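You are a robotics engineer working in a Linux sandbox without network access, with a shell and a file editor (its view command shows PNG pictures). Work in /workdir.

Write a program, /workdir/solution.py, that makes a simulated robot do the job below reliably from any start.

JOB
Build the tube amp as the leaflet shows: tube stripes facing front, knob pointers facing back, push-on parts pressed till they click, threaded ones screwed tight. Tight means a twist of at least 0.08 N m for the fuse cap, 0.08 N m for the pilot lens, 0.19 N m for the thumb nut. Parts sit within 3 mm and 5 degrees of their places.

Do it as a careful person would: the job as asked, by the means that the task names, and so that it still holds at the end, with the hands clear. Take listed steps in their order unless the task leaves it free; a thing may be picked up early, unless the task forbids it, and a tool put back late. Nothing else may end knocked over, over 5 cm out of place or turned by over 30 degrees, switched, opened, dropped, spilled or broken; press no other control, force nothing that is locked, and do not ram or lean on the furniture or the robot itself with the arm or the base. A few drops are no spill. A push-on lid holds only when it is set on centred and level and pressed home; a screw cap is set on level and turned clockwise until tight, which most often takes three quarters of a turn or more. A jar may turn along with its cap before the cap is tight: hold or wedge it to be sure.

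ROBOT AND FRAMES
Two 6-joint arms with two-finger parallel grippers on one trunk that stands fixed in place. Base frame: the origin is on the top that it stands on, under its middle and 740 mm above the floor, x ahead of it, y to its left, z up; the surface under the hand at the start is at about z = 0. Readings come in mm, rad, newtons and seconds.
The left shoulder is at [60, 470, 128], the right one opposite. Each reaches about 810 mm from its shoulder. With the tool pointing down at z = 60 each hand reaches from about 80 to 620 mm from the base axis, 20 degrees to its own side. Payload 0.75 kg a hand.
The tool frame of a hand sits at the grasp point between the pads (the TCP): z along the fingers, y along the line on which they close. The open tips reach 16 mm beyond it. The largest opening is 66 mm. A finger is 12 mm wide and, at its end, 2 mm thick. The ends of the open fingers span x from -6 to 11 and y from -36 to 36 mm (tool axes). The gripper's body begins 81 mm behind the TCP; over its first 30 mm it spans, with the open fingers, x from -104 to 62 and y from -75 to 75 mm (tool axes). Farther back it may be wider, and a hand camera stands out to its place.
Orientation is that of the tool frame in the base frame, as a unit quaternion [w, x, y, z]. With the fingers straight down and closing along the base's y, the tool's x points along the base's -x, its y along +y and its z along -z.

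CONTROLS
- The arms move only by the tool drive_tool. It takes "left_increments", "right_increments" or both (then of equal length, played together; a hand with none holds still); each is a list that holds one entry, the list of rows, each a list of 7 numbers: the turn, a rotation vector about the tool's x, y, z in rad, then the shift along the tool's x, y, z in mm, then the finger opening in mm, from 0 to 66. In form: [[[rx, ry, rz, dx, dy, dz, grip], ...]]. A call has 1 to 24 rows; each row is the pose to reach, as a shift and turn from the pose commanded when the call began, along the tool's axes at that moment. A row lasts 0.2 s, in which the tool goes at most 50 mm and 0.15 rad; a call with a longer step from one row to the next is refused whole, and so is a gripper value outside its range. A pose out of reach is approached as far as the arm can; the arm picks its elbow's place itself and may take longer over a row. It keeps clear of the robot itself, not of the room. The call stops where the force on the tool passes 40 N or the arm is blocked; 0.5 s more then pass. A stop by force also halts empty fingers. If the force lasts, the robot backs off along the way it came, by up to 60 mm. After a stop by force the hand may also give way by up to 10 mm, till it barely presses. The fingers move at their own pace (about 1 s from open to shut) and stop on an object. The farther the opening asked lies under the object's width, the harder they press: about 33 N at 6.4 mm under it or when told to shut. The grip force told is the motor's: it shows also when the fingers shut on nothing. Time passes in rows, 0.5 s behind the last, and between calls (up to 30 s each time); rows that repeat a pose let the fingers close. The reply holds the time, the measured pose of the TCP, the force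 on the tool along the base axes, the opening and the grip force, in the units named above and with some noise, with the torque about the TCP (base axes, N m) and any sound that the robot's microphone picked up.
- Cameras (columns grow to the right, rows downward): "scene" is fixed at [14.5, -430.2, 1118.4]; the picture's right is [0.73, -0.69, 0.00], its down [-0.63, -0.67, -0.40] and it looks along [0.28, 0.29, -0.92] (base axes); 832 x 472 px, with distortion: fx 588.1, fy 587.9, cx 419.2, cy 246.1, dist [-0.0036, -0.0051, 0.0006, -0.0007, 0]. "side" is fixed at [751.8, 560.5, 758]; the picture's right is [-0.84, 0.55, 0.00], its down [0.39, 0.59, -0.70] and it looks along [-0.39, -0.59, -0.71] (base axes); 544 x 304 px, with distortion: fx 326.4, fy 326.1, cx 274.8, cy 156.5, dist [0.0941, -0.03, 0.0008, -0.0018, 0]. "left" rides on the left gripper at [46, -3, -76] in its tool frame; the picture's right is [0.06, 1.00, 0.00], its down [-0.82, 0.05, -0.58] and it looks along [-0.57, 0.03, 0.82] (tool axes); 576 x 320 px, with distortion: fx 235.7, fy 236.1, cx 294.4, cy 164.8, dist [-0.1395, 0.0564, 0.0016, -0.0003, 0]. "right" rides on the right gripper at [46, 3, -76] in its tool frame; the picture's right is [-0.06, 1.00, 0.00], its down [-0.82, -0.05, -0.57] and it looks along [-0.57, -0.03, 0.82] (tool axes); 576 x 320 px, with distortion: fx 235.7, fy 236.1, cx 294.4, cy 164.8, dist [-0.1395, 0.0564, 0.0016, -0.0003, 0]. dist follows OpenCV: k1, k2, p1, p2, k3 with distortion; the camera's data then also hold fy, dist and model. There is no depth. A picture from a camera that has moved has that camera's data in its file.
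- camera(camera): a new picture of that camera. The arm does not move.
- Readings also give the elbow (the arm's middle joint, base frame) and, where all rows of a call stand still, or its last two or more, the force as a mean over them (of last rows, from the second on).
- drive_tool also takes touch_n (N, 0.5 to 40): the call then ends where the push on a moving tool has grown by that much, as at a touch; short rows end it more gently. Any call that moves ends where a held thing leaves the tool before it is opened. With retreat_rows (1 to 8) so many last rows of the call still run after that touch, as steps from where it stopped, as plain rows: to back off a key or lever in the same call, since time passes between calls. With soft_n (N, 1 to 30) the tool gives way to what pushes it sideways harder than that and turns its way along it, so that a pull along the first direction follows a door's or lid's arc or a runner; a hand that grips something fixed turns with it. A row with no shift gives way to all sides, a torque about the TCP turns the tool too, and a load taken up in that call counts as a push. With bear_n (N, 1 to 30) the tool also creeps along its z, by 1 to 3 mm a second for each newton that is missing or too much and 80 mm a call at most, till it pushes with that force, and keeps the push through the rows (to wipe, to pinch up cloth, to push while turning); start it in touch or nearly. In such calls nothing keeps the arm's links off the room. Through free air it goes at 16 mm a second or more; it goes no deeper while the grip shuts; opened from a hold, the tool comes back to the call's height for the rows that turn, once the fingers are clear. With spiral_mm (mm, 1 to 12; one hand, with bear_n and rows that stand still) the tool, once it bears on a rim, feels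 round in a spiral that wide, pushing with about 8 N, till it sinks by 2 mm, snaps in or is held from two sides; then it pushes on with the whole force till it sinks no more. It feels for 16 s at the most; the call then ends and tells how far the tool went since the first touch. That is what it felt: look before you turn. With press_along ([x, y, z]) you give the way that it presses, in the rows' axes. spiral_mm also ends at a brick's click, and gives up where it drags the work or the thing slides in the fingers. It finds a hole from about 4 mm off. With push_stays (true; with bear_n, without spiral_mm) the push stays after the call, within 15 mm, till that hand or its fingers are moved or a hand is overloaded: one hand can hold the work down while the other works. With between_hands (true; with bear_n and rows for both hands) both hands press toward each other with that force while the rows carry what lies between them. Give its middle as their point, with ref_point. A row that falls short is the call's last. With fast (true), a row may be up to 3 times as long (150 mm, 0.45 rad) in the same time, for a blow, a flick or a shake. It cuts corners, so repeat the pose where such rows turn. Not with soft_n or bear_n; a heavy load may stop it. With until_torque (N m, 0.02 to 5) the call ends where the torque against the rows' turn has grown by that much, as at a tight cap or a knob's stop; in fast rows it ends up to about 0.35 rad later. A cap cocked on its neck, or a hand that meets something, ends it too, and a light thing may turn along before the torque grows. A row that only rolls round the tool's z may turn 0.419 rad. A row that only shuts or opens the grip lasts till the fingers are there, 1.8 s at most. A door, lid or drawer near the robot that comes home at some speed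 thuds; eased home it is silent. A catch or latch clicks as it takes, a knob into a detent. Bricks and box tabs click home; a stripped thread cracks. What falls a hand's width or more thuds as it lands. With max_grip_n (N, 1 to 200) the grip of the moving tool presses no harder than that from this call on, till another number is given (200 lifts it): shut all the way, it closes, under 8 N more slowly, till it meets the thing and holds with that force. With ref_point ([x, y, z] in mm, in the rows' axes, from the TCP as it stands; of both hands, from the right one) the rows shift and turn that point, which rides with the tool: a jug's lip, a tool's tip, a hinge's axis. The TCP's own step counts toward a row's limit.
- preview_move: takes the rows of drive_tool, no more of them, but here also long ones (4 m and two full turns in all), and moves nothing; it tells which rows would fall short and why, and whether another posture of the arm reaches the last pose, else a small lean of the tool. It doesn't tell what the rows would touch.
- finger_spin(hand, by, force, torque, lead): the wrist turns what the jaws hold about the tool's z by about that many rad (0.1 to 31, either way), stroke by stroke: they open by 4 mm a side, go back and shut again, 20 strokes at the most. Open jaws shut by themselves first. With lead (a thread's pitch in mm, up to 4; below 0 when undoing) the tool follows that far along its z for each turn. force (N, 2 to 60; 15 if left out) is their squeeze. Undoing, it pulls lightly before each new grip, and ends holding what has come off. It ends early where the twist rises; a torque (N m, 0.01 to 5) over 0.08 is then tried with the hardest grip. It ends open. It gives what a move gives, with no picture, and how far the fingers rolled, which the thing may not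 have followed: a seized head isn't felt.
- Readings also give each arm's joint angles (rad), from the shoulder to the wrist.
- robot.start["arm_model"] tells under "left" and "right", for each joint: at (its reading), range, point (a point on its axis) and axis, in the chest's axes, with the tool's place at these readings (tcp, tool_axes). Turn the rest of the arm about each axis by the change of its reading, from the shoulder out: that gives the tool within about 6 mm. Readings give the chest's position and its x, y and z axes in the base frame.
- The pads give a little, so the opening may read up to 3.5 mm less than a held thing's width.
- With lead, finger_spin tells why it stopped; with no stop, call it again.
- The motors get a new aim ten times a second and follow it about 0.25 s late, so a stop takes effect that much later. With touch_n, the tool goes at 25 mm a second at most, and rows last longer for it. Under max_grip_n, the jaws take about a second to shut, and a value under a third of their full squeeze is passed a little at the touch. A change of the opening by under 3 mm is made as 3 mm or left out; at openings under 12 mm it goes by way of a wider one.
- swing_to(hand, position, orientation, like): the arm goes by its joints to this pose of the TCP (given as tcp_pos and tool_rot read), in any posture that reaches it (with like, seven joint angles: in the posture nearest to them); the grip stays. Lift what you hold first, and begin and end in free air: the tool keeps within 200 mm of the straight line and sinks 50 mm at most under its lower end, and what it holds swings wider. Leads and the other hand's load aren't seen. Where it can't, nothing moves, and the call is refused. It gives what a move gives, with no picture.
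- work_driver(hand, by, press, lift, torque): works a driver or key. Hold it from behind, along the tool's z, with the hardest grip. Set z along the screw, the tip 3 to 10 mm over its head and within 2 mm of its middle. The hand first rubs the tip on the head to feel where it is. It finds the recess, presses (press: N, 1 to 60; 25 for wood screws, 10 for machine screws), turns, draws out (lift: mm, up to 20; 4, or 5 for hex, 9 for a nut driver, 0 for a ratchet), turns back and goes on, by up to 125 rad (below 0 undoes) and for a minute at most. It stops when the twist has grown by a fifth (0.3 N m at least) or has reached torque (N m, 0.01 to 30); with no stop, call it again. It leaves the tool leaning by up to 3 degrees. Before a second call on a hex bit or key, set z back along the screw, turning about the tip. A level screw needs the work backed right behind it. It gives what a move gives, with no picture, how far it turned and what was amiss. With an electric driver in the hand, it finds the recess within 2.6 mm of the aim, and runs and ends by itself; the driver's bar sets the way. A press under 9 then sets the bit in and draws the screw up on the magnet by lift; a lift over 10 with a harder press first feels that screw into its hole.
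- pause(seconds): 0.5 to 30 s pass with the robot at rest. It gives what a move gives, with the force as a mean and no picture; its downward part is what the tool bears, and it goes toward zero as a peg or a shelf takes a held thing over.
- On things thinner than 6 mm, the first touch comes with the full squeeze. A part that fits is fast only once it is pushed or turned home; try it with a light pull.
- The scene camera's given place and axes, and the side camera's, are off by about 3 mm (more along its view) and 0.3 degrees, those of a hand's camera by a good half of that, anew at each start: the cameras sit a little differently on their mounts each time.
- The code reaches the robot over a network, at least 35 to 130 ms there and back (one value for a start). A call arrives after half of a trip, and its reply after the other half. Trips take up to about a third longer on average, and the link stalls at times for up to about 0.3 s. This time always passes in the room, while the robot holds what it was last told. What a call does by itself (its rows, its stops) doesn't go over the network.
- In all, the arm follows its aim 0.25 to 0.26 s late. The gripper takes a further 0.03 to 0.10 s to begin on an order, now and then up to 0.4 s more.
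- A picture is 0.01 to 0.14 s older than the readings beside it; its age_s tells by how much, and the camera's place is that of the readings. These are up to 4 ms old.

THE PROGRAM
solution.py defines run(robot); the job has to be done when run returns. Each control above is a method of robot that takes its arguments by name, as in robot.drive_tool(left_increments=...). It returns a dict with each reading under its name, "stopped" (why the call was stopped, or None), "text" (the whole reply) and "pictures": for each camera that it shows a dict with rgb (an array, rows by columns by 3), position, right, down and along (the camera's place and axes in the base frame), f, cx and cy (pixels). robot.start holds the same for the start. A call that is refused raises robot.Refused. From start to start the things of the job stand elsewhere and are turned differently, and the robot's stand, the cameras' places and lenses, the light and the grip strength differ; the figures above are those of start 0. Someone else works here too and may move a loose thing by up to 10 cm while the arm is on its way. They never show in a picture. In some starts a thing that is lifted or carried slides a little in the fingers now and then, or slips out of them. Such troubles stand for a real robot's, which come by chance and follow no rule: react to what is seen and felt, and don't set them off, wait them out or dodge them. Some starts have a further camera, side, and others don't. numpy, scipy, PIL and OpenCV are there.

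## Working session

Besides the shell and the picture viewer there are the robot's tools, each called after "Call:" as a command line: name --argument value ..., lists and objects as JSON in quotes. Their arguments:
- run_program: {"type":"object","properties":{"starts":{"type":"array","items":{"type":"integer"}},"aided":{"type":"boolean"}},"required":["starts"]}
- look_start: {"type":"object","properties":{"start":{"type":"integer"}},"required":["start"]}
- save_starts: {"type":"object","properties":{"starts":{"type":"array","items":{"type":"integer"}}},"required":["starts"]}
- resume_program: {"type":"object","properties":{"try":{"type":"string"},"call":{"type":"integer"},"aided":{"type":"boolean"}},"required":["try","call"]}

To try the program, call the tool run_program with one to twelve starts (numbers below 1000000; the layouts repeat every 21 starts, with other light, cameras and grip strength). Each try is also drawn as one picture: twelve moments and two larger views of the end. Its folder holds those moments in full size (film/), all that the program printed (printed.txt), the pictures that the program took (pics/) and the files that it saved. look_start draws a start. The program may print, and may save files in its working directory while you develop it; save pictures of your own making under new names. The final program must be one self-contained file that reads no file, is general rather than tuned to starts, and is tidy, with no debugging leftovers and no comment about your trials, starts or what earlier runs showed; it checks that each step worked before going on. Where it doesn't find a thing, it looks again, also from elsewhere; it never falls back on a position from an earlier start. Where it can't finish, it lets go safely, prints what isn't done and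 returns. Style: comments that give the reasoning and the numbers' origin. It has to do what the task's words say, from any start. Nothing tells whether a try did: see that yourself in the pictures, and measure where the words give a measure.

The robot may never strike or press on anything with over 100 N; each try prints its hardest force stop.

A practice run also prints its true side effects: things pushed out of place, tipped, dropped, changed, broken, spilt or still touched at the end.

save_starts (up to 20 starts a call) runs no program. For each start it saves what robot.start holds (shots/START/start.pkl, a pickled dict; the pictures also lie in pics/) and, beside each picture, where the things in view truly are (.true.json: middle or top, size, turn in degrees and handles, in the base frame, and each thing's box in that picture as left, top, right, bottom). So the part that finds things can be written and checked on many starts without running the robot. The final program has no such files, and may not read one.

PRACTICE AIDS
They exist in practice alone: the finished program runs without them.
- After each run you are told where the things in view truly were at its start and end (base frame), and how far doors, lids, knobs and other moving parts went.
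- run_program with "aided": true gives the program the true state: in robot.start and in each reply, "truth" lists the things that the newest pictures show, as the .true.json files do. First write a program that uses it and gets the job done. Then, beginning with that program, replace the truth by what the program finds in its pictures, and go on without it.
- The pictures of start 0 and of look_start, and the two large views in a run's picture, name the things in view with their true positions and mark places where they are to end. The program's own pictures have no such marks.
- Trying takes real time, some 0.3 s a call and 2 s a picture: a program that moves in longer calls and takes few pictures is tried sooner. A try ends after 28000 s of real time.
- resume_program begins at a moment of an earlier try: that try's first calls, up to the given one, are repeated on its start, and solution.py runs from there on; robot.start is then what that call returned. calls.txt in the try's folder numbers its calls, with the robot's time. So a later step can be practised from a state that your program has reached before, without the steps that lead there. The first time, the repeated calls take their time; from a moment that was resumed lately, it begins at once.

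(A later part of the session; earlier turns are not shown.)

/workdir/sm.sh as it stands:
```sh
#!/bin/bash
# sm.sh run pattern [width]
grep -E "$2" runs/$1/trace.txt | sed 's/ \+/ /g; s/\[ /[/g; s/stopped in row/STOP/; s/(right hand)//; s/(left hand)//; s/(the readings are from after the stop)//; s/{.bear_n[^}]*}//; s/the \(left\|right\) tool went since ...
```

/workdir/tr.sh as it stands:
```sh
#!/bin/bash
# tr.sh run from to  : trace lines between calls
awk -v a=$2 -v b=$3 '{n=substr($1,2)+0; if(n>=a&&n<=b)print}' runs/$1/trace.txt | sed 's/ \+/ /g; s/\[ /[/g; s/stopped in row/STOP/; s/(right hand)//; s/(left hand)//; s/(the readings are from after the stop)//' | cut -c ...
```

Call:
run_program --starts '[178,180,181,182,185,188,191,192]' --aided true

```text
start 178: the program ran to its end; ended at 2655 s after 1285 calls; force stops 0; side effects: none; picture: runs/040_start178/film.png
truly, at the start (base frame, mm): amp chassis middle [295.0, -51.0, 90.0], turned 9.0 degrees; tube guard middle [340.0, -455.0, 24.0], turned 0.0 degrees; small tube middle [244.0, 307.0, 38.0], turned -90.0 degrees; tube shield middle [372.0, 307.0, 39.0], turned -90.0 degrees; small tube middle [244.0, 245.0, 38.0], turned -90.0 degrees; tube shield middle [481.0, 441.0, 15.0], turned 72.0 degrees; small tube middle [244.0, 183.0, 38.0], turned -90.0 degrees; tube shield middle [418.0, 157.0, 23.0], turned 164.0 degrees; power tube middle [308.0, 245.0, 56.0], turned -65.0 degrees; power tube middle [308.0, 183.0, 56.0], turned -125.0 degrees; rectifier tube middle [308.0, 307.0, 52.0], turned -75.0 degrees; filter capacitor middle [355.0, 236.0, 22.0], turned 166.0 degrees; filter capacitor middle [522.0, 114.0, 14.0], turned 145.0 degrees; amp knob middle [229.0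, -311.0, 17.0], turned 32.0 degrees; amp knob middle [305.0, -327.0, 17.0], turned -60.0 degrees; amp knob middle [365.0, -327.0, 17.0], turned -20.0 degrees
truly, at the end (base frame, mm): amp chassis middle [295.0, -51.0, 90.0], turned 8.0 degrees; tube guard middle [294.0, -50.0, 164.0], turned -172.0 degrees; small tube middle [292.0, -112.0, 86.0], turned 148.0 degrees; tube shield middle [247.0, -118.0, 87.0], turned 158.0 degrees; small tube middle [247.0, -118.0, 86.0], turned 131.0 degrees; tube shield middle [292.0, -112.0, 87.0], turned 119.0 degrees; small tube middle [201.0, -125.0, 86.0], turned -155.0 degrees; tube shield middle [201.0, -125.0, 87.0], turned -167.0 degrees; power tube middle [238.0, -59.0, 103.0], turned 10.0 degrees; power tube middle [295.0, -51.0, 103.0], turned 10.0 degrees; rectifier tube middle [353.0, -42.0, 99.0], turned 8.0 degrees; filter capacitor middle [313.0, 27.0, 94.0], turned 13.0 degrees; filter capacitor middle [256.0, 18.0, 94.0], turned -93.0 degrees; amp knob middle [339.0, -117.0, 68.0], turned 6.0 degrees; amp knob middle [378.0, -111.0, 68.0], turned 8.0 degrees; amp knob middle [417.0, -105.0, 68.0], turned 9.0 degrees
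[653] Trouble: the shield has levered another part out.
['18@1283'] 20 cpu 223 wall 3163

start 180: the program ran to its end; ended at 3218 s after 1553 calls; force stops 1, the hardest at 40 N; side effects: none; picture: runs/040_start180/film.png
truly, at the start (base frame, mm): amp chassis middle [355.0, -6.0, 90.0], turned 6.0 degrees; tube guard middle [346.0, -469.0, 24.0], turned 5.0 degrees; small tube middle [231.0, 308.0, 38.0], turned -87.0 degrees; tube shield middle [408.0, 285.0, 23.0], turned -143.0 degrees; small tube middle [234.0, 246.0, 38.0], turned -87.0 degrees; tube shield middle [353.0, 303.0, 23.0], turned -32.0 degrees; small tube middle [237.0, 184.0, 38.0], turned -87.0 degrees; tube shield middle [364.0, 190.0, 39.0], turned -87.0 degrees; power tube middle [298.0, 249.0, 56.0], turned -62.0 degrees; power tube middle [301.0, 187.0, 56.0], turned -122.0 degrees; rectifier tube middle [295.0, 311.0, 52.0], turned -72.0 degrees; filter capacitor middle [413.0, 351.0, 22.0], turned -105.0 degrees; filter capacitor middle [433.0, 186.0, 22.0], turned -91.0 degrees; amp knob middle [254.0, -344.0, 17.0], turned -167.0 degrees; amp knob middle [301.0, -344.0, 17.0], turned -55.0 degrees; amp knob middle [361.0, -339.0, 17.0], turned -15.0 degrees
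truly, at the end (base frame, mm): amp chassis middle [355.0, -6.0, 90.0], turned 6.0 degrees; tube guard middle [355.0, -6.0, 164.0], turned -174.0 degrees; small tube middle [258.0, -76.0, 86.0], turned -115.0 degrees; tube shield middle [304.0, -72.0, 87.0], turned -93.0 degrees; small tube middle [304.0, -72.0, 86.0], turned -133.0 degrees; tube shield middle [349.0, -67.0, 87.0], turned -68.0 degrees; small tube middle [349.0, -67.0, 86.0], turned -142.0 degrees; tube shield middle [258.0, -76.0, 87.0], turned -167.0 degrees; power tube middle [355.0, -6.0, 103.0], turned 5.0 degrees; power tube middle [298.0, -12.0, 103.0], turned 4.0 degrees; rectifier tube middle [413.0, -1.0, 99.0], turned 4.0 degrees; filter capacitor middle [377.0, 70.0, 94.0], turned 83.0 degrees; filter capacitor middle [319.0, 64.0, 94.0], turned 54.0 degrees; amp knob middle [435.0, -71.0, 68.0], turned 6.0 degrees; amp knob middle [396.0, -75.0, 68.0], turned 7.0 degrees; amp knob middle [474.0, -67.0, 68.0], turned 5.0 degrees
[145] Trouble: a knob is not where it seemed to be.
[218] Trouble: a fuse cap is not where it seemed to be.
[593] Trouble: the knob faces the wrong way.
[1275] Trouble: the right arm was stopped on its way: stopped in row 5 (right hand): the force on the tool passed its limit at 40 N (the readings are from af
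['18@1551'] 20 cpu 305 wall 3776

start 181: the program ran to its end; ended at 3760 s after 1686 calls; force stops 3, the hardest at 48 N; side effects: none; picture: runs/040_start181/film.png
truly, at the start (base frame, mm): amp chassis middle [325.0, -75.0, 90.0], turned -90.0 degrees; tube guard middle [340.0, -455.0, 24.0], turned 0.0 degrees; small tube middle [244.0, 307.0, 38.0], turned -90.0 degrees; tube shield middle [388.0, 326.0, 23.0], turned 80.0 degrees; small tube middle [244.0, 245.0, 38.0], turned -90.0 degrees; tube shield middle [372.0, 245.0, 39.0], turned -90.0 degrees; small tube middle [244.0, 183.0, 38.0], turned -90.0 degrees; tube shield middle [380.0, 139.0, 22.0], turned -123.0 degrees; power tube middle [308.0, 245.0, 56.0], turned -65.0 degrees; power tube middle [308.0, 183.0, 56.0], turned -125.0 degrees; rectifier tube middle [308.0, 307.0, 52.0], turned -75.0 degrees; filter capacitor middle [459.0, 283.0, 22.0], turned -77.0 degrees; filter capacitor middle [460.0, 150.0, 22.0], turned -18.0 degrees; amp knob middle [245.0, -327.0, 17.0], turned -140.0 degrees; amp knob middle [305.0, -327.0, 17.0], turned -60.0 degrees; amp knob middle [355.0, -338.0, 17.0], turned 104.0 degrees
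truly, at the end (base frame, mm): amp chassis middle [325.0, -75.0, 90.0], turned -90.0 degrees; tube guard middle [326.0, -74.0, 164.0], turned -90.0 degrees; small tube middle [265.0, -63.0, 86.0], turned 160.0 degrees; tube shield middle [265.0, -17.0, 87.0], turned 148.0 degrees; small tube middle [265.0, 29.0, 86.0], turned -141.0 degrees; tube shield middle [265.0, 29.0, 87.0], turned 4.0 degrees; small tube middle [265.0, -17.0, 86.0], turned 162.0 degrees; tube shield middle [265.0, -63.0, 87.0], turned 60.0 degrees; power tube middle [325.0, -75.0, 103.0], turned -92.0 degrees; power tube middle [325.0, -17.0, 103.0], turned -90.0 degrees; rectifier tube middle [325.0, -133.0, 99.0], turned -90.0 degrees; filter capacitor middle [399.0, -46.0, 94.0], turned 50.0 degrees; filter capacitor middle [399.0, -104.0, 94.0], turned 87.0 degrees; amp knob middle [253.0, -109.0, 68.0], turned -91.0 degrees; amp knob middle [253.0, -187.0, 68.0], turned -90.0 degrees; amp knob middle [253.0, -148.0, 68.0], turned -90.0 degrees
[632] Trouble: the shield has levered another part out.
[709] Trouble: the shield has levered another part out.
[855] Trouble: the shield does not come to its place.
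[950] Trouble: the shield has levered another part out.
[1000] Trouble: the shield has levered another part out.
[1054] Trouble: the shield has levered another part out.
[1111] Trouble: the shield has levered another part out.
['18@1683'] 20 cpu 356 wall 4655

start 182: the program ran to its end; ended at 2874 s after 1396 calls; force stops 1, the hardest at 40 N; side effects: none; picture: runs/040_start182/film.png
truly, at the start (base frame, mm): amp chassis middle [356.0, -45.0, 90.0], turned -178.0 degrees; tube guard middle [340.0, -455.0, 24.0], turned 0.0 degrees; small tube middle [248.0, 308.0, 38.0], turned -97.0 degrees; tube shield middle [375.0, 292.0, 39.0], turned -97.0 degrees; small tube middle [241.0, 246.0, 38.0], turned -97.0 degrees; tube shield middle [368.0, 231.0, 39.0], turned -97.0 degrees; small tube middle [233.0, 185.0, 38.0], turned -97.0 degrees; tube shield middle [421.0, 150.0, 23.0], turned -7.0 degrees; power tube middle [304.0, 238.0, 56.0], turned -72.0 degrees; power tube middle [296.0, 177.0, 56.0], turned -132.0 degrees; rectifier tube middle [312.0, 300.0, 52.0], turned -82.0 degrees; filter capacitor middle [445.0, 285.0, 22.0], turned 124.0 degrees; filter capacitor middle [445.0, 204.0, 22.0], turned -179.0 degrees; amp knob middle [245.0, -327.0, 17.0], turned -140.0 degrees; amp knob middle [305.0, -327.0, 17.0], turned -60.0 degrees; amp knob middle [365.0, -327.0, 17.0], turned -20.0 degrees
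truly, at the end (base frame, mm): amp chassis middle [356.0, -45.0, 90.0], turned -178.0 degrees; tube guard middle [356.0, -45.0, 164.0], turned 2.0 degrees; small tube middle [366.0, 16.0, 86.0], turned -33.0 degrees; tube shield middle [412.0, 17.0, 87.0], turned -12.0 degrees; small tube middle [412.0, 17.0, 86.0], turned -167.0 degrees; tube shield middle [458.0, 18.0, 87.0], turned 41.0 degrees; small tube middle [458.0, 18.0, 86.0], turned -81.0 degrees; tube shield middle [366.0, 16.0, 87.0], turned -157.0 degrees; power tube middle [414.0, -43.0, 103.0], turned -176.0 degrees; power tube middle [356.0, -45.0, 103.0], turned -179.0 degrees; rectifier tube middle [298.0, -47.0, 99.0], turned -179.0 degrees; filter capacitor middle [329.0, -120.0, 94.0], turned 81.0 degrees; filter capacitor middle [387.0, -118.0, 94.0], turned 120.0 degrees; amp knob middle [319.0, 26.0, 68.0], turned -178.0 degrees; amp knob middle [241.0, 24.0, 68.0], turned -178.0 degrees; amp knob middle [280.0, 25.0, 68.0], turned -178.0 degrees
['18@1394'] 20 cpu 242 wall 3390

start 185: the program ran to its end; ended at 2808 s after 1389 calls; force stops 0; side effects: none; picture: runs/040_start185/film.png
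truly, at the start (base frame, mm): amp chassis middle [382.0, -22.0, 90.0], turned -175.0 degrees; tube guard middle [340.0, -455.0, 24.0], turned 0.0 degrees; small tube middle [241.0, 313.0, 38.0], turned -92.0 degrees; tube shield middle [410.0, 161.0, 23.0], turned 0.0 degrees; small tube middle [239.0, 251.0, 38.0], turned -92.0 degrees; tube shield middle [401.0, 281.0, 23.0], turned -142.0 degrees; small tube middle [237.0, 189.0, 38.0], turned -92.0 degrees; tube shield middle [365.0, 185.0, 39.0], turned -92.0 degrees; power tube middle [303.0, 249.0, 56.0], turned -67.0 degrees; power tube middle [301.0, 187.0, 56.0], turned -127.0 degrees; rectifier tube middle [305.0, 311.0, 52.0], turned -77.0 degrees; filter capacitor middle [401.0, 480.0, 14.0], turned -79.0 degrees; filter capacitor middle [430.0, 213.0, 46.0], turned -92.0 degrees; amp knob middle [245.0, -327.0, 17.0], turned -140.0 degrees; amp knob middle [305.0, -327.0, 17.0], turned -60.0 degrees; amp knob middle [365.0, -327.0, 17.0], turned -20.0 degrees
truly, at the end (base frame, mm): amp chassis middle [382.0, -22.0, 90.0], turned -175.0 degrees; tube guard middle [381.0, -21.0, 164.0], turned -175.0 degrees; small tube middle [389.0, 39.0, 86.0], turned -90.0 degrees; tube shield middle [389.0, 39.0, 87.0], turned 136.0 degrees; small tube middle [435.0, 43.0, 86.0], turned -165.0 degrees; tube shield middle [435.0, 43.0, 87.0], turned 89.0 degrees; small tube middle [481.0, 47.0, 86.0], turned -88.0 degrees; tube shield middle [481.0, 47.0, 87.0], turned 23.0 degrees; power tube middle [382.0, -22.0, 103.0], turned -175.0 degrees; power tube middle [440.0, -16.0, 103.0], turned -175.0 degrees; rectifier tube middle [325.0, -27.0, 99.0], turned -175.0 degrees; filter capacitor middle [360.0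, -98.0, 94.0], turned -82.0 degrees; filter capacitor middle [418.0, -93.0, 94.0], turned -22.0 degrees; amp knob middle [303.0, 44.0, 68.0], turned -174.0 degrees; amp knob middle [264.0, 40.0, 68.0], turned -174.0 degrees; amp knob middle [342.0, 47.0, 68.0], turned -175.0 degrees
['18@1387'] 20 cpu 232 wall 3509

start 188: the program ran to its end; ended at 2552 s after 1232 calls; force stops 2, the hardest at 48 N; side effects: none; picture: runs/040_start188/film.png
truly, at the start (base frame, mm): amp chassis middle [286.0, -33.0, 90.0], turned 14.0 degrees; tube guard middle [340.0, -405.0, 24.0], turned 0.0 degrees; small tube middle [229.0, 360.0, 38.0], turned -90.0 degrees; tube shield middle [378.0, 515.0, 15.0], turned 75.0 degrees; small tube middle [229.0, 298.0, 38.0], turned -90.0 degrees; tube shield middle [352.0, 237.0, 23.0], turned -113.0 degrees; small tube middle [229.0, 236.0, 38.0], turned -90.0 degrees; tube shield middle [419.0, 313.0, 23.0], turned -174.0 degrees; power tube middle [293.0, 298.0, 56.0], turned -65.0 degrees; power tube middle [293.0, 236.0, 56.0], turned -125.0 degrees; rectifier tube middle [293.0, 360.0, 52.0], turned -75.0 degrees; filter capacitor middle [366.0, 142.0, 14.0], turned 41.0 degrees; filter capacitor middle [423.0, 393.0, 22.0], turned -56.0 degrees; amp knob middle [245.0, -277.0, 17.0], turned -140.0 degrees; amp knob middle [305.0, -277.0, 17.0], turned -60.0 degrees; amp knob middle [365.0, -277.0, 17.0], turned -20.0 degrees
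truly, at the end (base frame, mm): amp chassis middle [285.0, -33.0, 90.0], turned 14.0 degrees; tube guard middle [286.0, -32.0, 164.0], turned 14.0 degrees; small tube middle [244.0, -105.0, 86.0], turned -175.0 degrees; tube shield middle [244.0, -105.0, 87.0], turned 8.0 degrees; small tube middle [199.0, -117.0, 86.0], turned -162.0 degrees; tube shield middle [199.0, -117.0, 87.0], turned -160.0 degrees; small tube middle [289.0, -95.0, 86.0], turned 144.0 degrees; tube shield middle [288.0, -94.0, 87.0], turned 107.0 degrees; power tube middle [229.0, -47.0, 103.0], turned 12.0 degrees; power tube middle [285.0, -33.0, 103.0], turned 13.0 degrees; rectifier tube middle [342.0, -19.0, 99.0], turned 16.0 degrees; filter capacitor middle [295.0, 46.0, 94.0], turned 35.0 degrees; filter capacitor middle [239.0, 32.0, 94.0], turned 65.0 degrees; amp knob middle [412.0, -76.0, 68.0], turned 15.0 degrees; amp knob middle [336.0, -95.0, 68.0], turned 14.0 degrees; amp knob middle [374.0, -85.0, 68.0], turned 13.0 degrees
[1210] Trouble: the left arm can't go straight there.
['18@1230'] 20 cpu 207 wall 3180

start 191: the program ran to its end; ended at 1642 s after 762 calls; force stops 7, the hardest at 40 N; side effects: none; picture: runs/040_start191/film.png
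truly, at the start (base frame, mm): amp chassis middle [325.0, -75.0, 90.0], turned -90.0 degrees; tube guard middle [340.0, -455.0, 24.0], turned 0.0 degrees; small tube middle [244.0, 307.0, 38.0], turned -90.0 degrees; tube shield middle [418.0, 159.0, 23.0], turned -138.0 degrees; small tube middle [244.0, 245.0, 38.0], turned -90.0 degrees; tube shield middle [352.0, 297.0, 23.0], turned -177.0 degrees; small tube middle [244.0, 183.0, 38.0], turned -90.0 degrees; tube shield middle [352.0, 151.0, 23.0], turned -123.0 degrees; power tube middle [308.0, 245.0, 56.0], turned -65.0 degrees; power tube middle [242.0, 126.0, 15.0], turned 91.0 degrees; rectifier tube middle [308.0, 307.0, 52.0], turned -75.0 degrees; filter capacitor middle [428.0, 249.0, 22.0], turned -120.0 degrees; filter capacitor middle [429.0, 324.0, 22.0], turned -155.0 degrees; amp knob middle [247.0, -314.0, 17.0], turned -143.0 degrees; amp knob middle [305.0, -327.0, 17.0], turned -60.0 degrees; amp knob middle [365.0, -327.0, 17.0], turned -20.0 degrees
truly, at the end (base frame, mm): amp chassis middle [325.0, -75.0, 90.0], turned -90.0 degrees; tube guard middle [340.0, -455.0, 24.0], turned 0.0 degrees; small tube middle [265.0, -63.0, 87.0], turned -86.0 degrees; tube shield middle [265.0, 29.0, 87.0], turned -177.0 degrees; small tube middle [265.0, -16.0, 86.0], turned 62.0 degrees; tube shield middle [359.0, 301.0, 23.0], turned -176.0 degrees; small tube middle [264.0, 30.0, 86.0], turned 35.0 degrees; tube shield middle [265.0, -17.0, 87.0], turned -56.0 degrees; power tube middle [308.0, 246.0, 56.0], turned -65.0 degrees; power tube middle [242.0, 126.0, 15.0], turned 91.0 degrees; rectifier tube middle [308.0, 307.0, 52.0], turned -75.0 degrees; filter capacitor middle [428.0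, 249.0, 22.0], turned -120.0 degrees; filter capacitor middle [430.0, 324.0, 22.0], turned -155.0 degrees; amp knob middle [253.0, -148.0, 68.0], turned -91.0 degrees; amp knob middle [253.0, -187.0, 68.0], turned -90.0 degrees; amp knob middle [253.0, -109.0, 68.0], turned -90.0 degrees
[720] Trouble: the shield has levered another part out.
[727] Trouble: the left arm was stopped: stopped in row 4 (left hand): the force on the tool passed its limit at 40 N (the readings are from after the stop)
[732] Trouble: the left arm was stopped: stopped in row 6 (left hand): the force on the tool passed its limit at 40 N (the readings are from after the stop)
[737] Trouble: the left arm was stopped: stopped in row 6 (left hand): the force on the tool passed its limit at 40 N (the readings are from after the stop)
[742] Trouble: the left arm was stopped: stopped in row 6 (left hand): the force on the tool passed its limit at 40 N (the readings are from after the stop)
[747] Trouble: the left arm was stopped: stopped in row 7 (left hand): the force on the tool passed its limit at 40 N (the readings are from after the stop)
[752] Trouble: the left arm was stopped: stopped in row 5 (left hand): the force on the tool passed its limit at 40 N (the readings are from after the stop)
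[752] GAVE UP seat 10
['9@671'] 11 cpu 177 wall 1893

start 192: the program ran to its end; ended at 2628 s after 1213 calls; force stops 0; side effects: none; picture: runs/040_start192/film.png
truly, at the start (base frame, mm): amp chassis middle [268.0, -109.0, 90.0], turned 165.0 degrees; tube guard middle [340.0, -455.0, 24.0], turned 0.0 degrees; small tube middle [244.0, 307.0, 38.0], turned -90.0 degrees; tube shield middle [372.0, 307.0, 39.0], turned -90.0 degrees; small tube middle [244.0, 245.0, 38.0], turned -90.0 degrees; tube shield middle [415.0, 338.0, 23.0], turned -179.0 degrees; small tube middle [244.0, 183.0, 38.0], turned -90.0 degrees; tube shield middle [372.0, 183.0, 39.0], turned -90.0 degrees; power tube middle [308.0, 245.0, 56.0], turned -65.0 degrees; power tube middle [308.0, 183.0, 56.0], turned -125.0 degrees; rectifier tube middle [308.0, 307.0, 52.0], turned -75.0 degrees; filter capacitor middle [424.0, 237.0, 22.0], turned 85.0 degrees; filter capacitor middle [456.0, 186.0, 22.0], turned -78.0 degrees; amp knob middle [264.0, -338.0, 17.0], turned 3.0 degrees; amp knob middle [305.0, -327.0, 17.0], turned -60.0 degrees; amp knob middle [352.0, -339.0, 17.0], turned 170.0 degrees
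truly, at the end (base frame, mm): amp chassis middle [268.0, -110.0, 90.0], turned 165.0 degrees; tube guard middle [268.0, -110.0, 164.0], turned -15.0 degrees; small tube middle [339.0, -67.0, 86.0], turned -101.0 degrees; tube shield middle [384.0, -79.0, 87.0], turned -59.0 degrees; small tube middle [295.0, -55.0, 86.0], turned -82.0 degrees; tube shield middle [295.0, -55.0, 87.0], turned 160.0 degrees; small tube middle [384.0, -79.0, 86.0], turned -174.0 degrees; tube shield middle [339.0, -67.0, 87.0], turned 47.0 degrees; power tube middle [268.0, -110.0, 103.0], turned 165.0 degrees; power tube middle [324.0, -125.0, 103.0], turned 167.0 degrees; rectifier tube middle [212.0, -95.0, 99.0], turned 165.0 degrees; filter capacitor middle [221.0, -174.0, 94.0], turned 41.0 degrees; filter capacitor middle [277.0, -189.0, 94.0], turned 114.0 degrees; amp knob middle [178.0, -11.0, 68.0], turned 165.0 degrees; amp knob middle [216.0, -21.0, 68.0], turned 164.0 degrees; amp knob middle [254.0, -31.0, 68.0], turned 165.0 degrees
[899] Trouble: the right arm was stopped on its way: stopped in row 7 (right hand): the held thing left the tool; the commanded pose is now the measured one
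[1075] Trouble: the right arm was stopped on its way: stopped in row 5 (right hand): the held thing left the tool; the commanded pose is now the measured one
['18@1211'] 20 cpu 248 wall 3062
```

```bash
cd /workdir && ./tr.sh 040_start191 672 735 210
```

```text
[672] r park>travel 20 t1490 p[461.9 -72.5 292.6] w38.6 F[5.1 -2.1 4.1] Tz-0.05/0.01 
[673] r park>travel 3 t1491 p[484.2 -118.5 301.3] w38.6 F[5.8 -2.1 3.6] Tz-0.01/-0.01 
[674] l look_from_best>travel 14 t1494 p[-418.8 36.6 62.4] w38.3 F[1.4 0.8 2.9] Tz0.02/-0.19 
[675] look l 
[676] l look_from_best>travel 20 t1499 p[-365.1 38.9 116.9] w38.3 F[-9.3 5.6 -2.5] Tz0.01/0.02 
[677] l look_from_best>travel 5 t1501 p[-352.5 45.3 73.2] w38.3 F[0.8 -0.2 2.8] Tz0.02/0.02 
[678] look l 
[678] MATCH v2 0.73 1.00
[678] EXAMINE shield v2 [142, 11, 100]
[678] INSPECT shield@[350. 297. 23.] ax[-5. 100. 0.] TRUE-est [-1. 0.6 -0.2] tilt 90/90
[678] PLAN shield left cost 2.3 tilt 45/45 at [-1.7 -0.3 51.8] to seat stroke 0.0
[679] l look_from_best>travel 20 t1507 p[-427.6 20.4 134.2] w38.3 F[1.2 -0.4 3.1] Tz0.01/-0.14 
[680] look l 
[681] l look_from_best>travel 20 t1512 p[-401.3 -55.3 129.8] w38.3 F[5. -5.3 1.6] Tz-0.03/0.12 
[682] l look_from_best>travel 4 t1514 p[-382.2 -66.8 136. ] w38.3 F[4.6 -5.5 2.3] Tz-0.02/0.14 
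[683] look l 
[683] MATCH v2 0.66 0.69
[683] EXAMINE rectifier v2 [119, 53, 69]
[683] INSPECT rectifier@[306. 306. 66.] ax[-0. -0. 100.] TRUE-est [-0.8 1.1 -0.3] tilt 0/0 yaw -0
[683] PLAN shield left cost 2.3 tilt 45/45 at [-1.7 -0.3 51.8] to seat stroke 0.0
[684] l grip>travel 20 t1520 p[-343.2 197.8 385.6] w38.3 F[1. -0.1 3.4] Tz-0.02/-0.14 
[685] l grip>travel 14 t1523 p[-402.8 29.4 60.8] w38.3 F[8. -1.1 -2.6] Tz-0.06/-0.07 
[686] look l 
[686] SIGHT True 0.77 moved [-2.8 6.5 0.1 -0.2 -0. 0.7] TRUE-est [-0.8 0.4 -0.2] tilt 90/91
[687] l grip>move_to 1 t1524 p[-400.5 26.4 56.9] w38.3 F[7.9 0.2 -3.5] Tz0.02/-0.16 
[688] l grip>move_to 5 t1526 p[-400.1 26.1 28.2] w38.3 F[0.9 1.1 3.4] Tz0.02/-0.16 
[689] l grip>set_fingers 1 t1527 p[-400.4 26.1 27.7] w28.9 F[2.3 0.6 4. ] Tz0.04/-0.17 
[690] l pick>move_to 4 t1528 p[-401.1 25.7 46.6] w28.9 F[-0.3 -1. -8. ] Tz-0.01/0.18 
[691] l set_in>travel 20 t1533 p[-258. 55.3 198.7] w28.9 F[-7.3 6.1 -4. ] Tz-0.03/0.05 
[692] l set_in>travel 20 t1538 p[-11. -69.4 187.7] w28.9 F[0.6 -9.2 3.6] Tz0.01/0.17 
[693] look l tracked
[693] SIGHT True 0.85 moved [0.3 -0.7 0. -0.5 0.9 -1. ] TRUE-est [-2.5 0.8 -0.8] tilt 0/0
[694] l lower>settle 3 t1539 p[-12.1 -62.9 166.5] w28.9 F[-0.1 -2.8 3.6] Tz0.01/0.15 
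[695] l lower>settle 2 t1540 p[-11.3 -65.4 171.8] w28.9 F[-0.7 5.9 -4.4] Tz-0.06/-0.14 
[696] look l tracked
[696] SIGHT True 0.79 moved [-0.2 0.2 0. -1. 0.1 -0.3] TRUE-est [-2.5 0.3 -0.7] tilt 0/1
[697] l lower>settle 2 t1541 p[-11.9 -63.7 170.8] w28.9 F[0.7 -7.2 0.5] Tz0.06/0.09 
[698] l lower>move_to 6 t1543 p[-11.1 -63.9 167.2] w28.9 F[0.6 -9.3 2.8] Tz0.02/0.13 
[699] l lower>sink 6 t1545 p[-11.9 -64.5 162.3] w28.9 F[1.2 3.1 -1.5] Tz0.06/-0.11 
[700] l lower>move_to 13 t1548 p[-12.1 -64.9 126.4] w28.9 F[-0.1 -1.5 3.5] Tz-0.00/0.20 
[701] look l tracked
[701] SIGHT True 0.84 moved [-0. 0. -0. 0.1 0.1 -0.3] TRUE-est [-2. 0. -1.1] tilt 1/0
[702] l lower>move_to 7 t1550 p[-10.1 -63.5 125. ] w28.9 F[-3.3 -9. 13.4] Tz0.14/0.30 
[703] l lower>sink 6 t1552 p[-10.1 -63. 125.2] w28.9 F[-2.6 9.8 11.9] Tz0.08/-0.24 
[704] l set_in>relax 2 t1553 p[-10.2 -62.6 125.1] w28.9 F[-3.7 7.1 4.5] Tz0.03/-0.08 
[705] l set_in>move_to 16 t1557 p[-11.4 -60. 169.7] w28.9 F[1. -0.2 -5.7] Tz0.01/-0.17 
[706] look l tracked
[706] SIGHT True 0.78 moved [-0.2 1.2 0. -2. -0.2 -0.2] TRUE-est [-2.5 0.1 -0. ] tilt 2/2
[707] l lower>settle 2 t1558 p[-11. -65. 173.6] w28.9 F[2.7 -19.1 2.7] Tz0.04/0.13 
[708] look l tracked
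[708] SIGHT True 0.75 moved [0. -0.2 0. -0.5 -0. 0.3] TRUE-est [-3. -0.4 -0.1] tilt 0/1
[709] l lower>move_to 8 t1561 p[-11.6 -64.6 164.9] w28.9 F[1.5 -17.8 2.1] Tz0.06/0.15 
[710] l lower>move_to 14 t1564 p[-12. -62.8 133.9] w28.9 F[-1.6 -1.7 2.9] Tz0.00/0.17 
[711] l lower>settle 2 t1565 p[-11.9 -64.3 125.3] w28.9 F[0. 9.8 0.1] Tz0.00/-0.17 
[712] l lower>settle 2 t1566 p[-10. -63. 127.4] w28.9 F[-0.4 3.6 -5.4] Tz0.02/-0.12 
[713] look l tracked
[713] SIGHT True 0.74 moved [0.1 0.1 -0. 0.2 0.1 0. ] TRUE-est [-2.8 -0.4 -0.1] tilt 1/0
[714] l lower>settle 2 t1568 p[-11.1 -64. 126. ] w28.9 F[2.1 -15.3 -0.1] Tz0.07/-0.20 
[715] l lower>move_to 6 t1569 p[-12.1 -65.1 125.1] w28.9 F[0.5 -13.9 6.2] Tz0.04/0.22 
[716] l lower>sink 10 t1572 p[-11.4 -65.2 125.1] w28.9 F[-3. 15. 8.3] Tz0.11/-0.11 
[717] l sink>feel_for_hole 2 {'bear_n': 8, 'spiral_mm': 3, 'press_along': [0.7, 0.01, 0.71]} t1585 p[-15.9 -72.9 116.5] w28.9 F[1.7 -0.4 -1.3] Tz-0.03/0.02 the left tool went since the first touch: [-8.2, 4.6, 
[718] l set_in>relax 1 t1585 p[-15.6 -72.2 117.4] w28.6 F[-0.1 7.5 -3.9] Tz-0.01/-0.15 
[719] l set_in>move_to 18 t1590 p[-15.2 -71.9 185.6] w28.6 F[1.4 0.8 -5.3] Tz-0.01/-0.15 
[720] look l tracked
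[720] SIGHT True 0.74 moved [-1.8 -11.6 -0.3 9.6 -1.6 2.4] TRUE-est [-2.5 0.2 1.4] tilt 13/12
[720] SET_IN TROUBLE the shield has levered another part out
[720] FILL TROUBLE the shield has levered another part out
[720] PRINT Trouble: the shield has levered another part out.
[721] l empty_hands>relax 1 t1591 p[-15. -72.3 186.4] w28.6 F[0.7 -2.6 -1. ] Tz0.05/-0.03 
[722] l set_in>travel 20 t1596 p[-258.6 57. 186.6] w28.6 F[10.6 -7.6 3.4] Tz-0.09/0.05 
[723] l set_in>travel 20 t1600 p[-402.1 25.8 44.3] w28.6 F[1.8 1.2 3.7] Tz-0.05/-0.06 
[724] l set_in>travel 1 t1601 p[-401.7 25.4 43.3] w28.6 F[1.6 0.6 4.4] Tz-0.02/-0.16 
[725] look l 
[725] SIGHT True 0.86 moved [-0.3 -0.1 0.6 0.3 0.6 0.4] TRUE-est [-0.6 0.2 0.3] tilt 91/91
[726] l set_in>move_to 3 t1602 p[-401.5 28.5 36.7] w28.6 F[-15.4 4.4 27.1] Tz-0.99/0.84 
[727] l set_in>move_to 8 t1604 p[-401.5 29.5 36.6] w28.6 F[-0.5 0.6 5.5] Tz-0.05/0.04 STOP 4 : the force on the tool passed its limit at 40 N 
[727] SET_IN TROUBLE the left arm was stopped: STOP 4 : the force on the tool passed its limit at 40 N ; the commanded pose is now the measured one
[727] PRINT Trouble: the left arm was stopped: STOP 4 : the force on the tool passed its limit at 40 N ; the commanded pose is now the measured one.
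[728] l empty_hands>relax 1 t1604 p[-401.5 29.6 36.4] w28.6 F[-0.5 -0.3 -3.8] Tz-0.13/0.08 
[729] l set_in>travel 2 t1605 p[-401.9 28.7 42.3] w28.6 F[-1.6 0.2 -6.7] Tz-0.05/0.21 
[730] look l 
[730] SIGHT True 0.89 moved [0. -0. 0.3 0.1 0.4 0.2] TRUE-est [-0.7 0.7 0.9] tilt 89/89
[731] l set_in>move_to 3 t1607 p[-401.1 29.1 36.7] w28.6 F[-1.3 4. 20.2] Tz-0.23/-0.03 
[732] l set_in>move_to 8 t1609 p[-401.5 30.6 37. ] w28.6 F[-0.9 -1.6 4.7] Tz-0.07/0.13 STOP 6 : the force on the tool passed its limit at 40 N 
[732] SET_IN TROUBLE the left arm was stopped: STOP 6 : the force on the tool passed its limit at 40 N ; the commanded pose is now the measured one
[732] PRINT Trouble: the left arm was stopped: STOP 6 : the force on the tool passed its limit at 40 N ; the commanded pose is now the measured one.
[733] l empty_hands>relax 1 t1610 p[-401.6 30.7 36.9] w28.6 F[0.3 0.5 -5.2] Tz-0.05/-0.02 
[734] l set_in>travel 2 t1610 p[-401. 27.9 42. ] w28.6 F[7.2 -0.5 -5.8] Tz-0.00/0.18 
[735] look l 
[735] SIGHT True 0.86 moved [0.2 -0.1 0.1 -0. 0.2 0.1] TRUE-est [-0.8 0.4 0.4] tilt 89/89
```

```bash
cd /workdir && ./sm.sh 040_start181 "SEAT (8|9|10|11)|PLAN shield|heard|TROUBLE|PRESS|SET_IN|INSPECT shield" 230 | awk '{n=substr($1,2)+0; if(n>=570&&n<=1200)print}'
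```

```text
[570] SEAT 9 shield
[574] INSPECT shield@[382. 322. 23.] ax[-98. 18. 0.] TRUE-est [-1.3 0.9 -0.2] tilt 90/90
[574] PLAN shield left cost 4.5 tilt 36/60 at [-2.1 -0.4 31.3] to seat stroke 0.0
[615] l sink>feel_for_hole 2  t1375 p[-59.9 -70. 96.4] w28.8 F[1.3 -4. 0.7] Tz-0.02/0.01 went: [0.2, 0.8, -0.4] | heard: pop | STOP 2 : it sank and bears again, or is held from two sides
[616] l set_in>relax 1 t1376 p[-59.9 -70. 96.4] w28.8 F[0.6 -9.2 -1.6] Tz-0.04/0.25 heard: snap
[628] l sink>feel_for_hole 2  t1404 p[-57.6 -74. 89. ] w28.6 F[-0.4 0.9 1.4] Tz-0.01/-0.02 went: [-4.0, -0.7, -7.1] | heard: pop | STOP 2 : it sank and bears again, or is held from two sides
[632] SET_IN TROUBLE the shield has levered another part out
[632] FILL TROUBLE the shield has levered another part out
[639] SET_IN rel[-0.7 0.9 -1. ] tilt0.4 yaw0
[643] PLAN_PRESS left tilt 0
[649] l press_on_top>press 7 t1452 p[-58.1 -57.9 127.7] w8.8 F[-3.5 8.7 17.8] Tz-0.01/0.00 heard: snap
[650] PRESS True 
[652] SEAT 9 shield
[658] INSPECT shield@[382. 312. 23.] ax[-98. 19. 0.] TRUE-est [-2.4 1. -0.2] tilt 90/90
[658] PLAN shield left cost 3.0 tilt 0/0 at [-2.5 -0.5 40. ] to [64.5 198.8 14.8] stroke 0.0
[663] PLAN shield left cost 3.0 tilt 0/0 at [-2.5 -0.5 40. ] to [64.5 198.8 14.8] stroke 0.0
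[676] SET_IN rel[-1.2 0.7 -0.4] tilt0.0 yaw-11
[683] INSPECT shield@[81. 174. 15.] ax[50. -87. 0.] TRUE-est [-1. 0.4 -0.1] tilt 90/90
[683] PLAN shield right cost 1.5 tilt 45/45 at [-1.7 -0.3 51.8] to seat stroke 0.2
[704] r lower>move_to 6 t1576 p[-54.4 -58. 123.7] w28.5 F[1. -4.4 10.4] Tz0.09/0.06 heard: pop
[709] SET_IN TROUBLE the shield has levered another part out
[709] FILL TROUBLE the shield has levered another part out
[716] SET_IN rel[0.1 -0.1 -0.2] tilt0.3 yaw-0
[722] PLAN_PRESS left tilt 0
[728] l press_on_top>press 11 t1643 p[-57.6 -58.7 127.4] w9.3 F[-1.6 1.6 14.9] Tz0.02/-0.02 heard: snap
[729] PRESS True 
[731] SEAT 9 shield
[736] INSPECT shield@[78. 174. 15.] ax[50. -86. 0.] TRUE-est [-1.1 0.2 -0.4] tilt 90/90
[736] PLAN shield right cost 1.6 tilt 45/45 at [-1.8 -0.1 51.8] to seat stroke 0.3
[758] SET_IN rel[-0.8 0.7 2.2] tilt0.5 yaw100
[759] r push_on>press 7 t1705 p[-55.7 -65.7 114.6] w28.5 F[-6.5 -8.5 20.1] Tz-0.14/0.07 heard: snap
[760] PRESS True rel[0. -0.9 1. ] tilt0.1 yaw100
[763] SEAT 10 shield
[773] INSPECT shield@[380. 120. 15.] ax[100. 4. 0.] TRUE-est [-1.3 1.7 -0.4] tilt 90/90
[785] INSPECT shield@[366. 119. 15.] ax[100. 0. -0.] TRUE-est [-0.6 0.8 0.5] tilt 90/90
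[795] INSPECT shield@[379. 118. 14.] ax[100. 0. 0.] TRUE-est [-0.6 1.5 0.7] tilt 90/90
[813] INSPECT shield@[335. 118. 15.] ax[100. -1. -0.] TRUE-est [-1. 1.1 0. ] tilt 90/90
[826] INSPECT shield@[291. 118. 14.] ax[100. -0. 0.] TRUE-est [-0.5 0.8 0.8] tilt 90/90
[847] INSPECT shield@[274. 119. 15.] ax[100. 1. -0.] TRUE-est [-1.2 0.1 0.3] tilt 90/90
[855] FILL TROUBLE the shield does not come to its place
[858] SEAT 10 shield
[864] INSPECT shield@[188. 118. 15.] ax[100. 3. 0.] TRUE-est [-0.7 0.4 0.3] tilt 90/90
[864] PLAN shield left cost 3.1 tilt 15/15 at [-2.4 -0.1 29.4] to [138.8 -84.5 14.8] stroke 0.0
[878] SET_IN rel[-0.2 0.2 0.3] tilt0.6 yaw-2
[889] INSPECT shield@[113. -99. 15.] ax[-87. -49. -0.] TRUE-est [-1. -0.2 0.2] tilt 90/90
[889] PLAN shield right cost 1.5 tilt 45/45 at [-1.8 -0. 31.8] to seat stroke 0.5
[946] r sink>feel_for_hole 2  t2157 p[-7.7 -66. 92.6] w28.5 F[1. -0.1 0.3] Tz0.06/0.05 went: [-2.7, -2.3, -7.6] | heard: pop | STOP 2 : it sank and bears again, or is held from two sides
[950] SET_IN TROUBLE the shield has levered another part out
[950] FILL TROUBLE the shield has levered another part out
[956] SET_IN rel[-0.5 0.2 0.1] tilt0.1 yaw-0
[961] PLAN_PRESS right tilt 0
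[967] r press_on_top>press 7 t2202 p[-10.8 -61.7 126.3] w8.8 F[-0.8 -3.2 15.3] Tz0.00/0.00 heard: snap
[968] PRESS True 
[970] SEAT 10 shield
[975] INSPECT shield@[114. -97. 15.] ax[-87. -49. 0.] TRUE-est [-1.3 -0.3 0.1] tilt 90/90
[975] PLAN shield right cost 1.5 tilt 45/45 at [-1.8 -0. 31.8] to seat stroke 0.0
[997] r sink>feel_for_hole 2  t2268 p[-10.4 -54.4 101.6] w28.6 F[3.3 2.8 11.7] Tz0.06/-0.04 went: [0.4, 0.4, -0.2] | heard: pop
[1000] SET_IN TROUBLE the shield has levered another part out
[1000] FILL TROUBLE the shield has levered another part out
[1007] SET_IN rel[-0.4 0.1 -0.4] tilt0.3 yaw-0
[1012] PLAN_PRESS right tilt 0
[1019] r press_on_top>press 11 t2312 p[-8.4 -59.5 126.6] w9.0 F[0.1 -2.8 16.1] Tz0.01/0.00 heard: snap
[1020] PRESS True 
[1022] SEAT 10 shield
[1027] INSPECT shield@[118. -97. 15.] ax[-87. -49. 0.] TRUE-est [-1. -0.4 -0.1] tilt 90/90
[1027] PLAN shield right cost 1.9 tilt 45/45 at [-1.8 -0.1 31.8] to seat stroke 0.2
[1049] r lower>sink 4 t2373 p[-8.5 -57.9 102.1] w28.6 F[-7.1 -11.1 16.1] Tz0.24/-0.10 heard: pop
[1054] SET_IN TROUBLE the shield has levered another part out
[1054] FILL TROUBLE the shield has levered another part out
[1060] SET_IN rel[0.5 -0.5 0. ] tilt0.4 yaw-0
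[1065] PLAN_PRESS right tilt 0
[1073] r press_on_top>press 7 t2436 p[-8.5 -59.8 126.2] w9.0 F[-2.5 -4. 16.7] Tz0.06/-0.05 heard: snap
[1074] PRESS True 
[1076] SEAT 10 shield
[1082] INSPECT shield@[119. -96. 15.] ax[-87. -50. 0.] TRUE-est [-1.1 0.3 0.2] tilt 90/90
[1082] PLAN shield right cost 2.2 tilt 30/60 at [-2.2 0.1 31.3] to seat stroke 0.7
[1107] r sink>feel_for_hole 2  t2503 p[-6.2 -67.5 89.4] w28.5 F[-2.1 -1.8 2.4] Tz-0.09/0.20 went: [-2.0, -1.7, -7.6] | heard: pop | STOP 2 : it sank and bears again, or is held from two sides
[1111] SET_IN TROUBLE the shield has levered another part out
[1111] FILL TROUBLE the shield has levered another part out
[1118] SET_IN rel[-1.5 -1. 0.2] tilt0.2 yaw-0
[1123] PLAN_PRESS right tilt 0
[1129] r press_on_top>press 7 t2550 p[-9.4 -59.6 126.4] w9.0 F[-4.3 -7.2 13.1] Tz0.02/-0.02 heard: snap
[1130] PRESS True 
[1132] SEAT 10 shield
[1136] INSPECT shield@[121. -97. 15.] ax[-87. -50. 0.] TRUE-est [-1. 0. -0.1] tilt 90/90
[1136] PLAN shield right cost 2.3 tilt 45/45 at [-1.7 -0.3 51.8] to seat stroke 0.2
[1158] SET_IN rel[-0.5 0.2 0.2] tilt0.4 yaw-110
[1160] r push_on>press 7 t2602 p[-9.7 -52.6 110.9] w28.8 F[-2.2 -1.5 18.9] Tz-0.08/-0.09 heard: snap
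[1161] PRESS True rel[0.3 0.1 -0.9] tilt0.3 yaw-110
[1164] SEAT 11 capacitor
[1198] SET_IN rel[-0.1 -0. 2.1] tilt0.4 yaw-30
```

```bash
cd /workdir && cat t95.py; echo ------; cat t86.py; echo -----; cat lv.py; echo ----; cat t90.py; ls runs | tail -40 | tr '\n' ' '; df -h . | tail -1
```

```text
# in-hand bias by kind, against the truth (aligned by the parts as they sit at the end)
from lv import *
TN={'tube shield':'shield','filter capacitor':'capacitor','power tube':'power tube','rectifier tube':'rectifier','small tube':'small tube','amp knob':'knob'}
def data(kind,most=60):
    D=[]
    for run in sorted(glob.glob('runs/03[89]_*')):
        L=looks(run[5:]);tc=None
        for c,l in L.items():
            T=l['truth'] or [];tc=([t for t in T if t['name']=='amp chassis'] or [tc])[0]
            if 'check_hold' not in l['tag'] or not l['tracked']: continue
            P=parts_of(l);p=[p for p in P if p.hold is not None][0]
            if p.kind.name!=kind: continue
            ch=l['stands'][0][0];g=ch@inv(shift(*tc['centre'][:2])@turn(Z,rad(tc['yaw'])))
            seats=apply(ch,np.array([(*a,0) for a in KNOBS_AT+SMALL_AT+CLAMPS_AT]))[:,:2];A=[];B=[];mid=lambda f:apply(f,[[0,0,p.kind.height/2]])[0]
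            for t in {tuple(t['centre']):t for cc,ll in L.items() if abs(cc-c)<150 for t in ll['truth'] or []}.values():
                if (t['name'],t['centre'][2]) in(('amp knob',68),('tube shield',87),('small tube',86),('filter capacitor',94)):
                    q=apply(g,[t['centre']])[0][:2];i=norm(seats-q,axis=1).argmin()
                    if norm(seats[i]-q)<5: A.append(q);B.append(seats[i])
            if len(A)<3: continue
            g=pose(np.r_[np.mean(B,0)-np.mean(A,0),0])@g
            ts=sorted([t for t in T if TN.get(t['name'])==kind],key=lambda t:norm(mid(p.frame)-apply(g,[t['centre']])[0]))
            if not ts or norm(mid(p.frame)-apply(g,[ts[0]['centre']])[0])>8: continue
            D.append((run[5:],c,l,p,(p.frame,p.doubt),[s for q in P if q is not p for s in q.solids()],apply(g,[ts[0]['centre']])[0],ts[0]['tilt']))
    D=[D[i] for i in np.random.default_rng(0).permutation(len(D))[:most]]
    return [(r,c,view_of(l),p,b,l['tool'],S,tr,t) for r,c,l,p,b,S,tr,t in D]
def test(D,name,sh=None,ws=(0,1,5)):
    for w in ws:
        E=[]
        for run,c,v,p,b,tool,S,tr,tilt in D:
            if sh: p.shape=Marked(sh) if isinstance(p.shape,Marked) else sh
            p.frame,p.doubt=b;s=0
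            if w: p.loosen(w*np.array((.2,.7,.2)),w*np.array((.4,.2,.4)),tool@shift(PAD,0,8));s=p.refine(v,S,VIEW_ERROR) or 0
            y=unit(tool[:3,1]*[1,1,0]);x=np.cross(y,-Z);x*=np.sign(x@(v.eye-p.core));e=apply(p.frame,[[0,0,p.kind.height/2]])[0]-tr;E.append([e@x,e@y,e[2],np.degrees(angle_between(axis_of(p.frame),Z))-tilt,s])
        E=np.array(E);print(name,len(E),w,'mean',E.mean(0).round(2),'rms',np.sqrt((E[:,:4]**2).mean(0)).round(2),'max',np.abs(E[:,0]).max().round(1))
if __name__=='__main__':
    for k in ('knob','small tube','shield','power tube','rectifier'): test(data(k,45),k)
------
# after set_in: estimated offset of the part from its seat, in level tool axes
import sys,pickle,glob,re
from core import *
np.set_printoptions(precision=1,suppress=True,linewidth=220)
S=chassis_seats(None);out={}
for run in sorted(glob.glob('runs/03[89]_*')):
    d=pickle.load(open(f'{run}/log.pkl','rb'));L=d['log'];M={m['n']:m for m in d['mot']}
    def tool(l,h,r):
        e=l['arms'][h=='right']['errors'];sh=np.add(d['start']['chest position'],d['start']['arm_model'][h]['point'][1]);w,*x=r[h+'_tool_rot']
        q=solve_joints(sh,pose(r[h+'_tcp_pos'],Rotation.from_quat([*x,w]).as_matrix()));return pose(sh)@nudged(np.eye(4),e[6:12])@pose(-sh)@joint_frames(sh,q+e[:6])[-1]
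    seat=None;prev=''
    for line in open(f'{run}/trace.txt'):
        m=re.match(r'\[(\d+)\] SEAT (\d+)',line)
        if m: seat=int(m.group(2));sp=0
        if 'feel_for_hole' in line: sp+=1
        m=re.match(r'\[(\d+)\] SET_IN rel\[([^\]]*)\]',line)
        if m:
            n=int(m.group(1));rel=np.array(m.group(2).split(),float);mm=M[n];l=[l for l in L if l['call']<=n][-1];T=inv(l['stands'][0][0])@tool(l,mm['h'],mm['r'])
            if norm(place_of(T)[:2]-place_of(S[seat].spot)[:2])<70:
                y=unit(T[:3,1]*[1,1,0]);x=np.cross(y,-Z);cam=(T@np.r_[46,0,-76,1])[:3]-place_of(S[seat].spot)
                if x@cam<0: x,y=-x,-y
                out.setdefault(S[seat].kind.name,[]).append((rel@x,rel@y,sp,np.degrees(angle_between(axis_of(T),-Z)),l['tracked']))
for k,v in out.items():
    v=np.array(v);v=v[np.hypot(v[:,0],v[:,1])<5];print(k,len(v),'mean',v[:,:2].mean(0),'sd',v[:,:2].std(0),'| after spirals',(v[:,2]>0).sum(),v[v[:,2]>0,:2].mean(0) if (v[:,2]>0).any() else '')
    if k in sys.argv[1:]: print(v.T)
-----
# lv.py run call [call...] : pictures of looks with the model drawn in
import sys,json,pickle,os
from dv import *
from sheet import sheet
from PIL import Image
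def looks(run):
    d=pickle.load(open(f'runs/{run}/log.pkl','rb'));fs=[f for f in sorted(glob.glob(f'runs/{run}/pics/*.json'),key=lambda f:int(os.path.basename(f).split('_')[0])) if ('left' in f or 'right' in f) and '/000_' not in f and 'true' not in f]
    assert len(fs)>=len(d['log']),(len(fs),len(d['log']))
    for l,f in zip(d['log'],fs[len(fs)-len(d["log"]):]): l['file']=f
    return {l['call']:l for l in d['log']}
def view_of(l):
    pic=json.load(open(l['file']));pic['rgb']=np.array(Image.open(l['file'][:-4]+'png').convert('RGB'));v=View(pic,l['side']);a=l['arms'][l['side']=='right']
    v.frame=l['frame'];v.doubt=l['vdoubt'];v.rgb=pic['rgb'];v.block_fingers(inv(l['frame'])@l['tool'],l['width']);return v
def parts_of(l):
    out=[]
    for d in l['parts']:
        p=Part(KINDS[d['kind']],d['frame']);p.doubt=d['doubt'];p.hold=d['hold'];p.seat=d['seat'];out.append(p)
        if d['marked']: p.shape=Marked(p.kind.shape)
    return out
def draw(l,k=2,half=None,over=True):
    v=view_of(l);im=canvas(v,k);P=parts_of(l)
    if over:
        for p in P:
            if norm(p.core-v.eye)<330: e,_=p.shape.marks(apply(inv(p.frame),[v.eye])[0]);mark(im,v,apply(p.frame,e[:,:3]),(0,255,0),k,r=0 if k<3 else 1)
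        f=l['stands'][0][0];mark(im,v,apply(f,CHASSIS.edges[:,:3]),(0,255,255),k,r=0)
    if half: im=crop(im,v,l['tool'][:3,3]+10*l['tool'][:3,2] if not isinstance(half,tuple) else half[1],half if not isinstance(half,tuple) else half[0],k)
    return im
if __name__=='__main__':
    L=looks(sys.argv[1]);half=int(sys.argv[2]);cs=[int(a) for a in sys.argv[3:]];k=3 if half and half<70 else 2 if half else 1
    sheet([draw(L[c],k if half else 2,half) for c in cs],min(len(cs),4 if half else 2),'v/a.png',1 if half else .7,[str(c) for c in cs])
----
# the held part as estimated before (red) and after (green) each look
from lv import *
run=sys.argv[1];half=int(sys.argv[2]);L=looks(run);ims=[];cs=[int(a) for a in sys.argv[3:]];keys=sorted(L)
for c in cs:
    l=L[c];v=view_of(l);k=3;im=canvas(v,k);mark(im,v,apply(l['stands'][0][0],CHASSIS.edges[:,:3]),(0,255,255),k,r=0)
    for ll,col in((l,(0,0,255)),(L[keys[keys.index(c)+1]],(0,255,0))):
        for p in parts_of(ll):
            if p.hold is not None:
                fr=l['tool']@p.hold;e,_=p.shape.marks(apply(inv(fr),[v.eye])[0]);mark(im,v,apply(fr,e[:,:3]),col,k,r=1);core_=apply(fr,[p.kind.core*Z])[0]
    ims.append(crop(im,v,core_,half,k))
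sheet(ims,min(len(cs),3),'v/a.png',1,[str(c) for c in cs])
035_start117 035_start118 035_start119 035_start122 035_start123 035_start124 035_start125 036_start130 036_start133 036_start134 036_start137 036_start141 036_start142 036_start143 036_start144 037_start130 038_start151 038_start154 038_start155 038_start158 038_start162 038_start163 038_start165 038_start166 039_start168 039_start169 039_start170 039_start171 039_start172 039_start173 039_start174 039_start177 040_start178 040_start180 040_start181 040_start182 040_start185 040_start188 040_start191 040_start192 /dev/vda        252G  4.1G   78G   5% /
```

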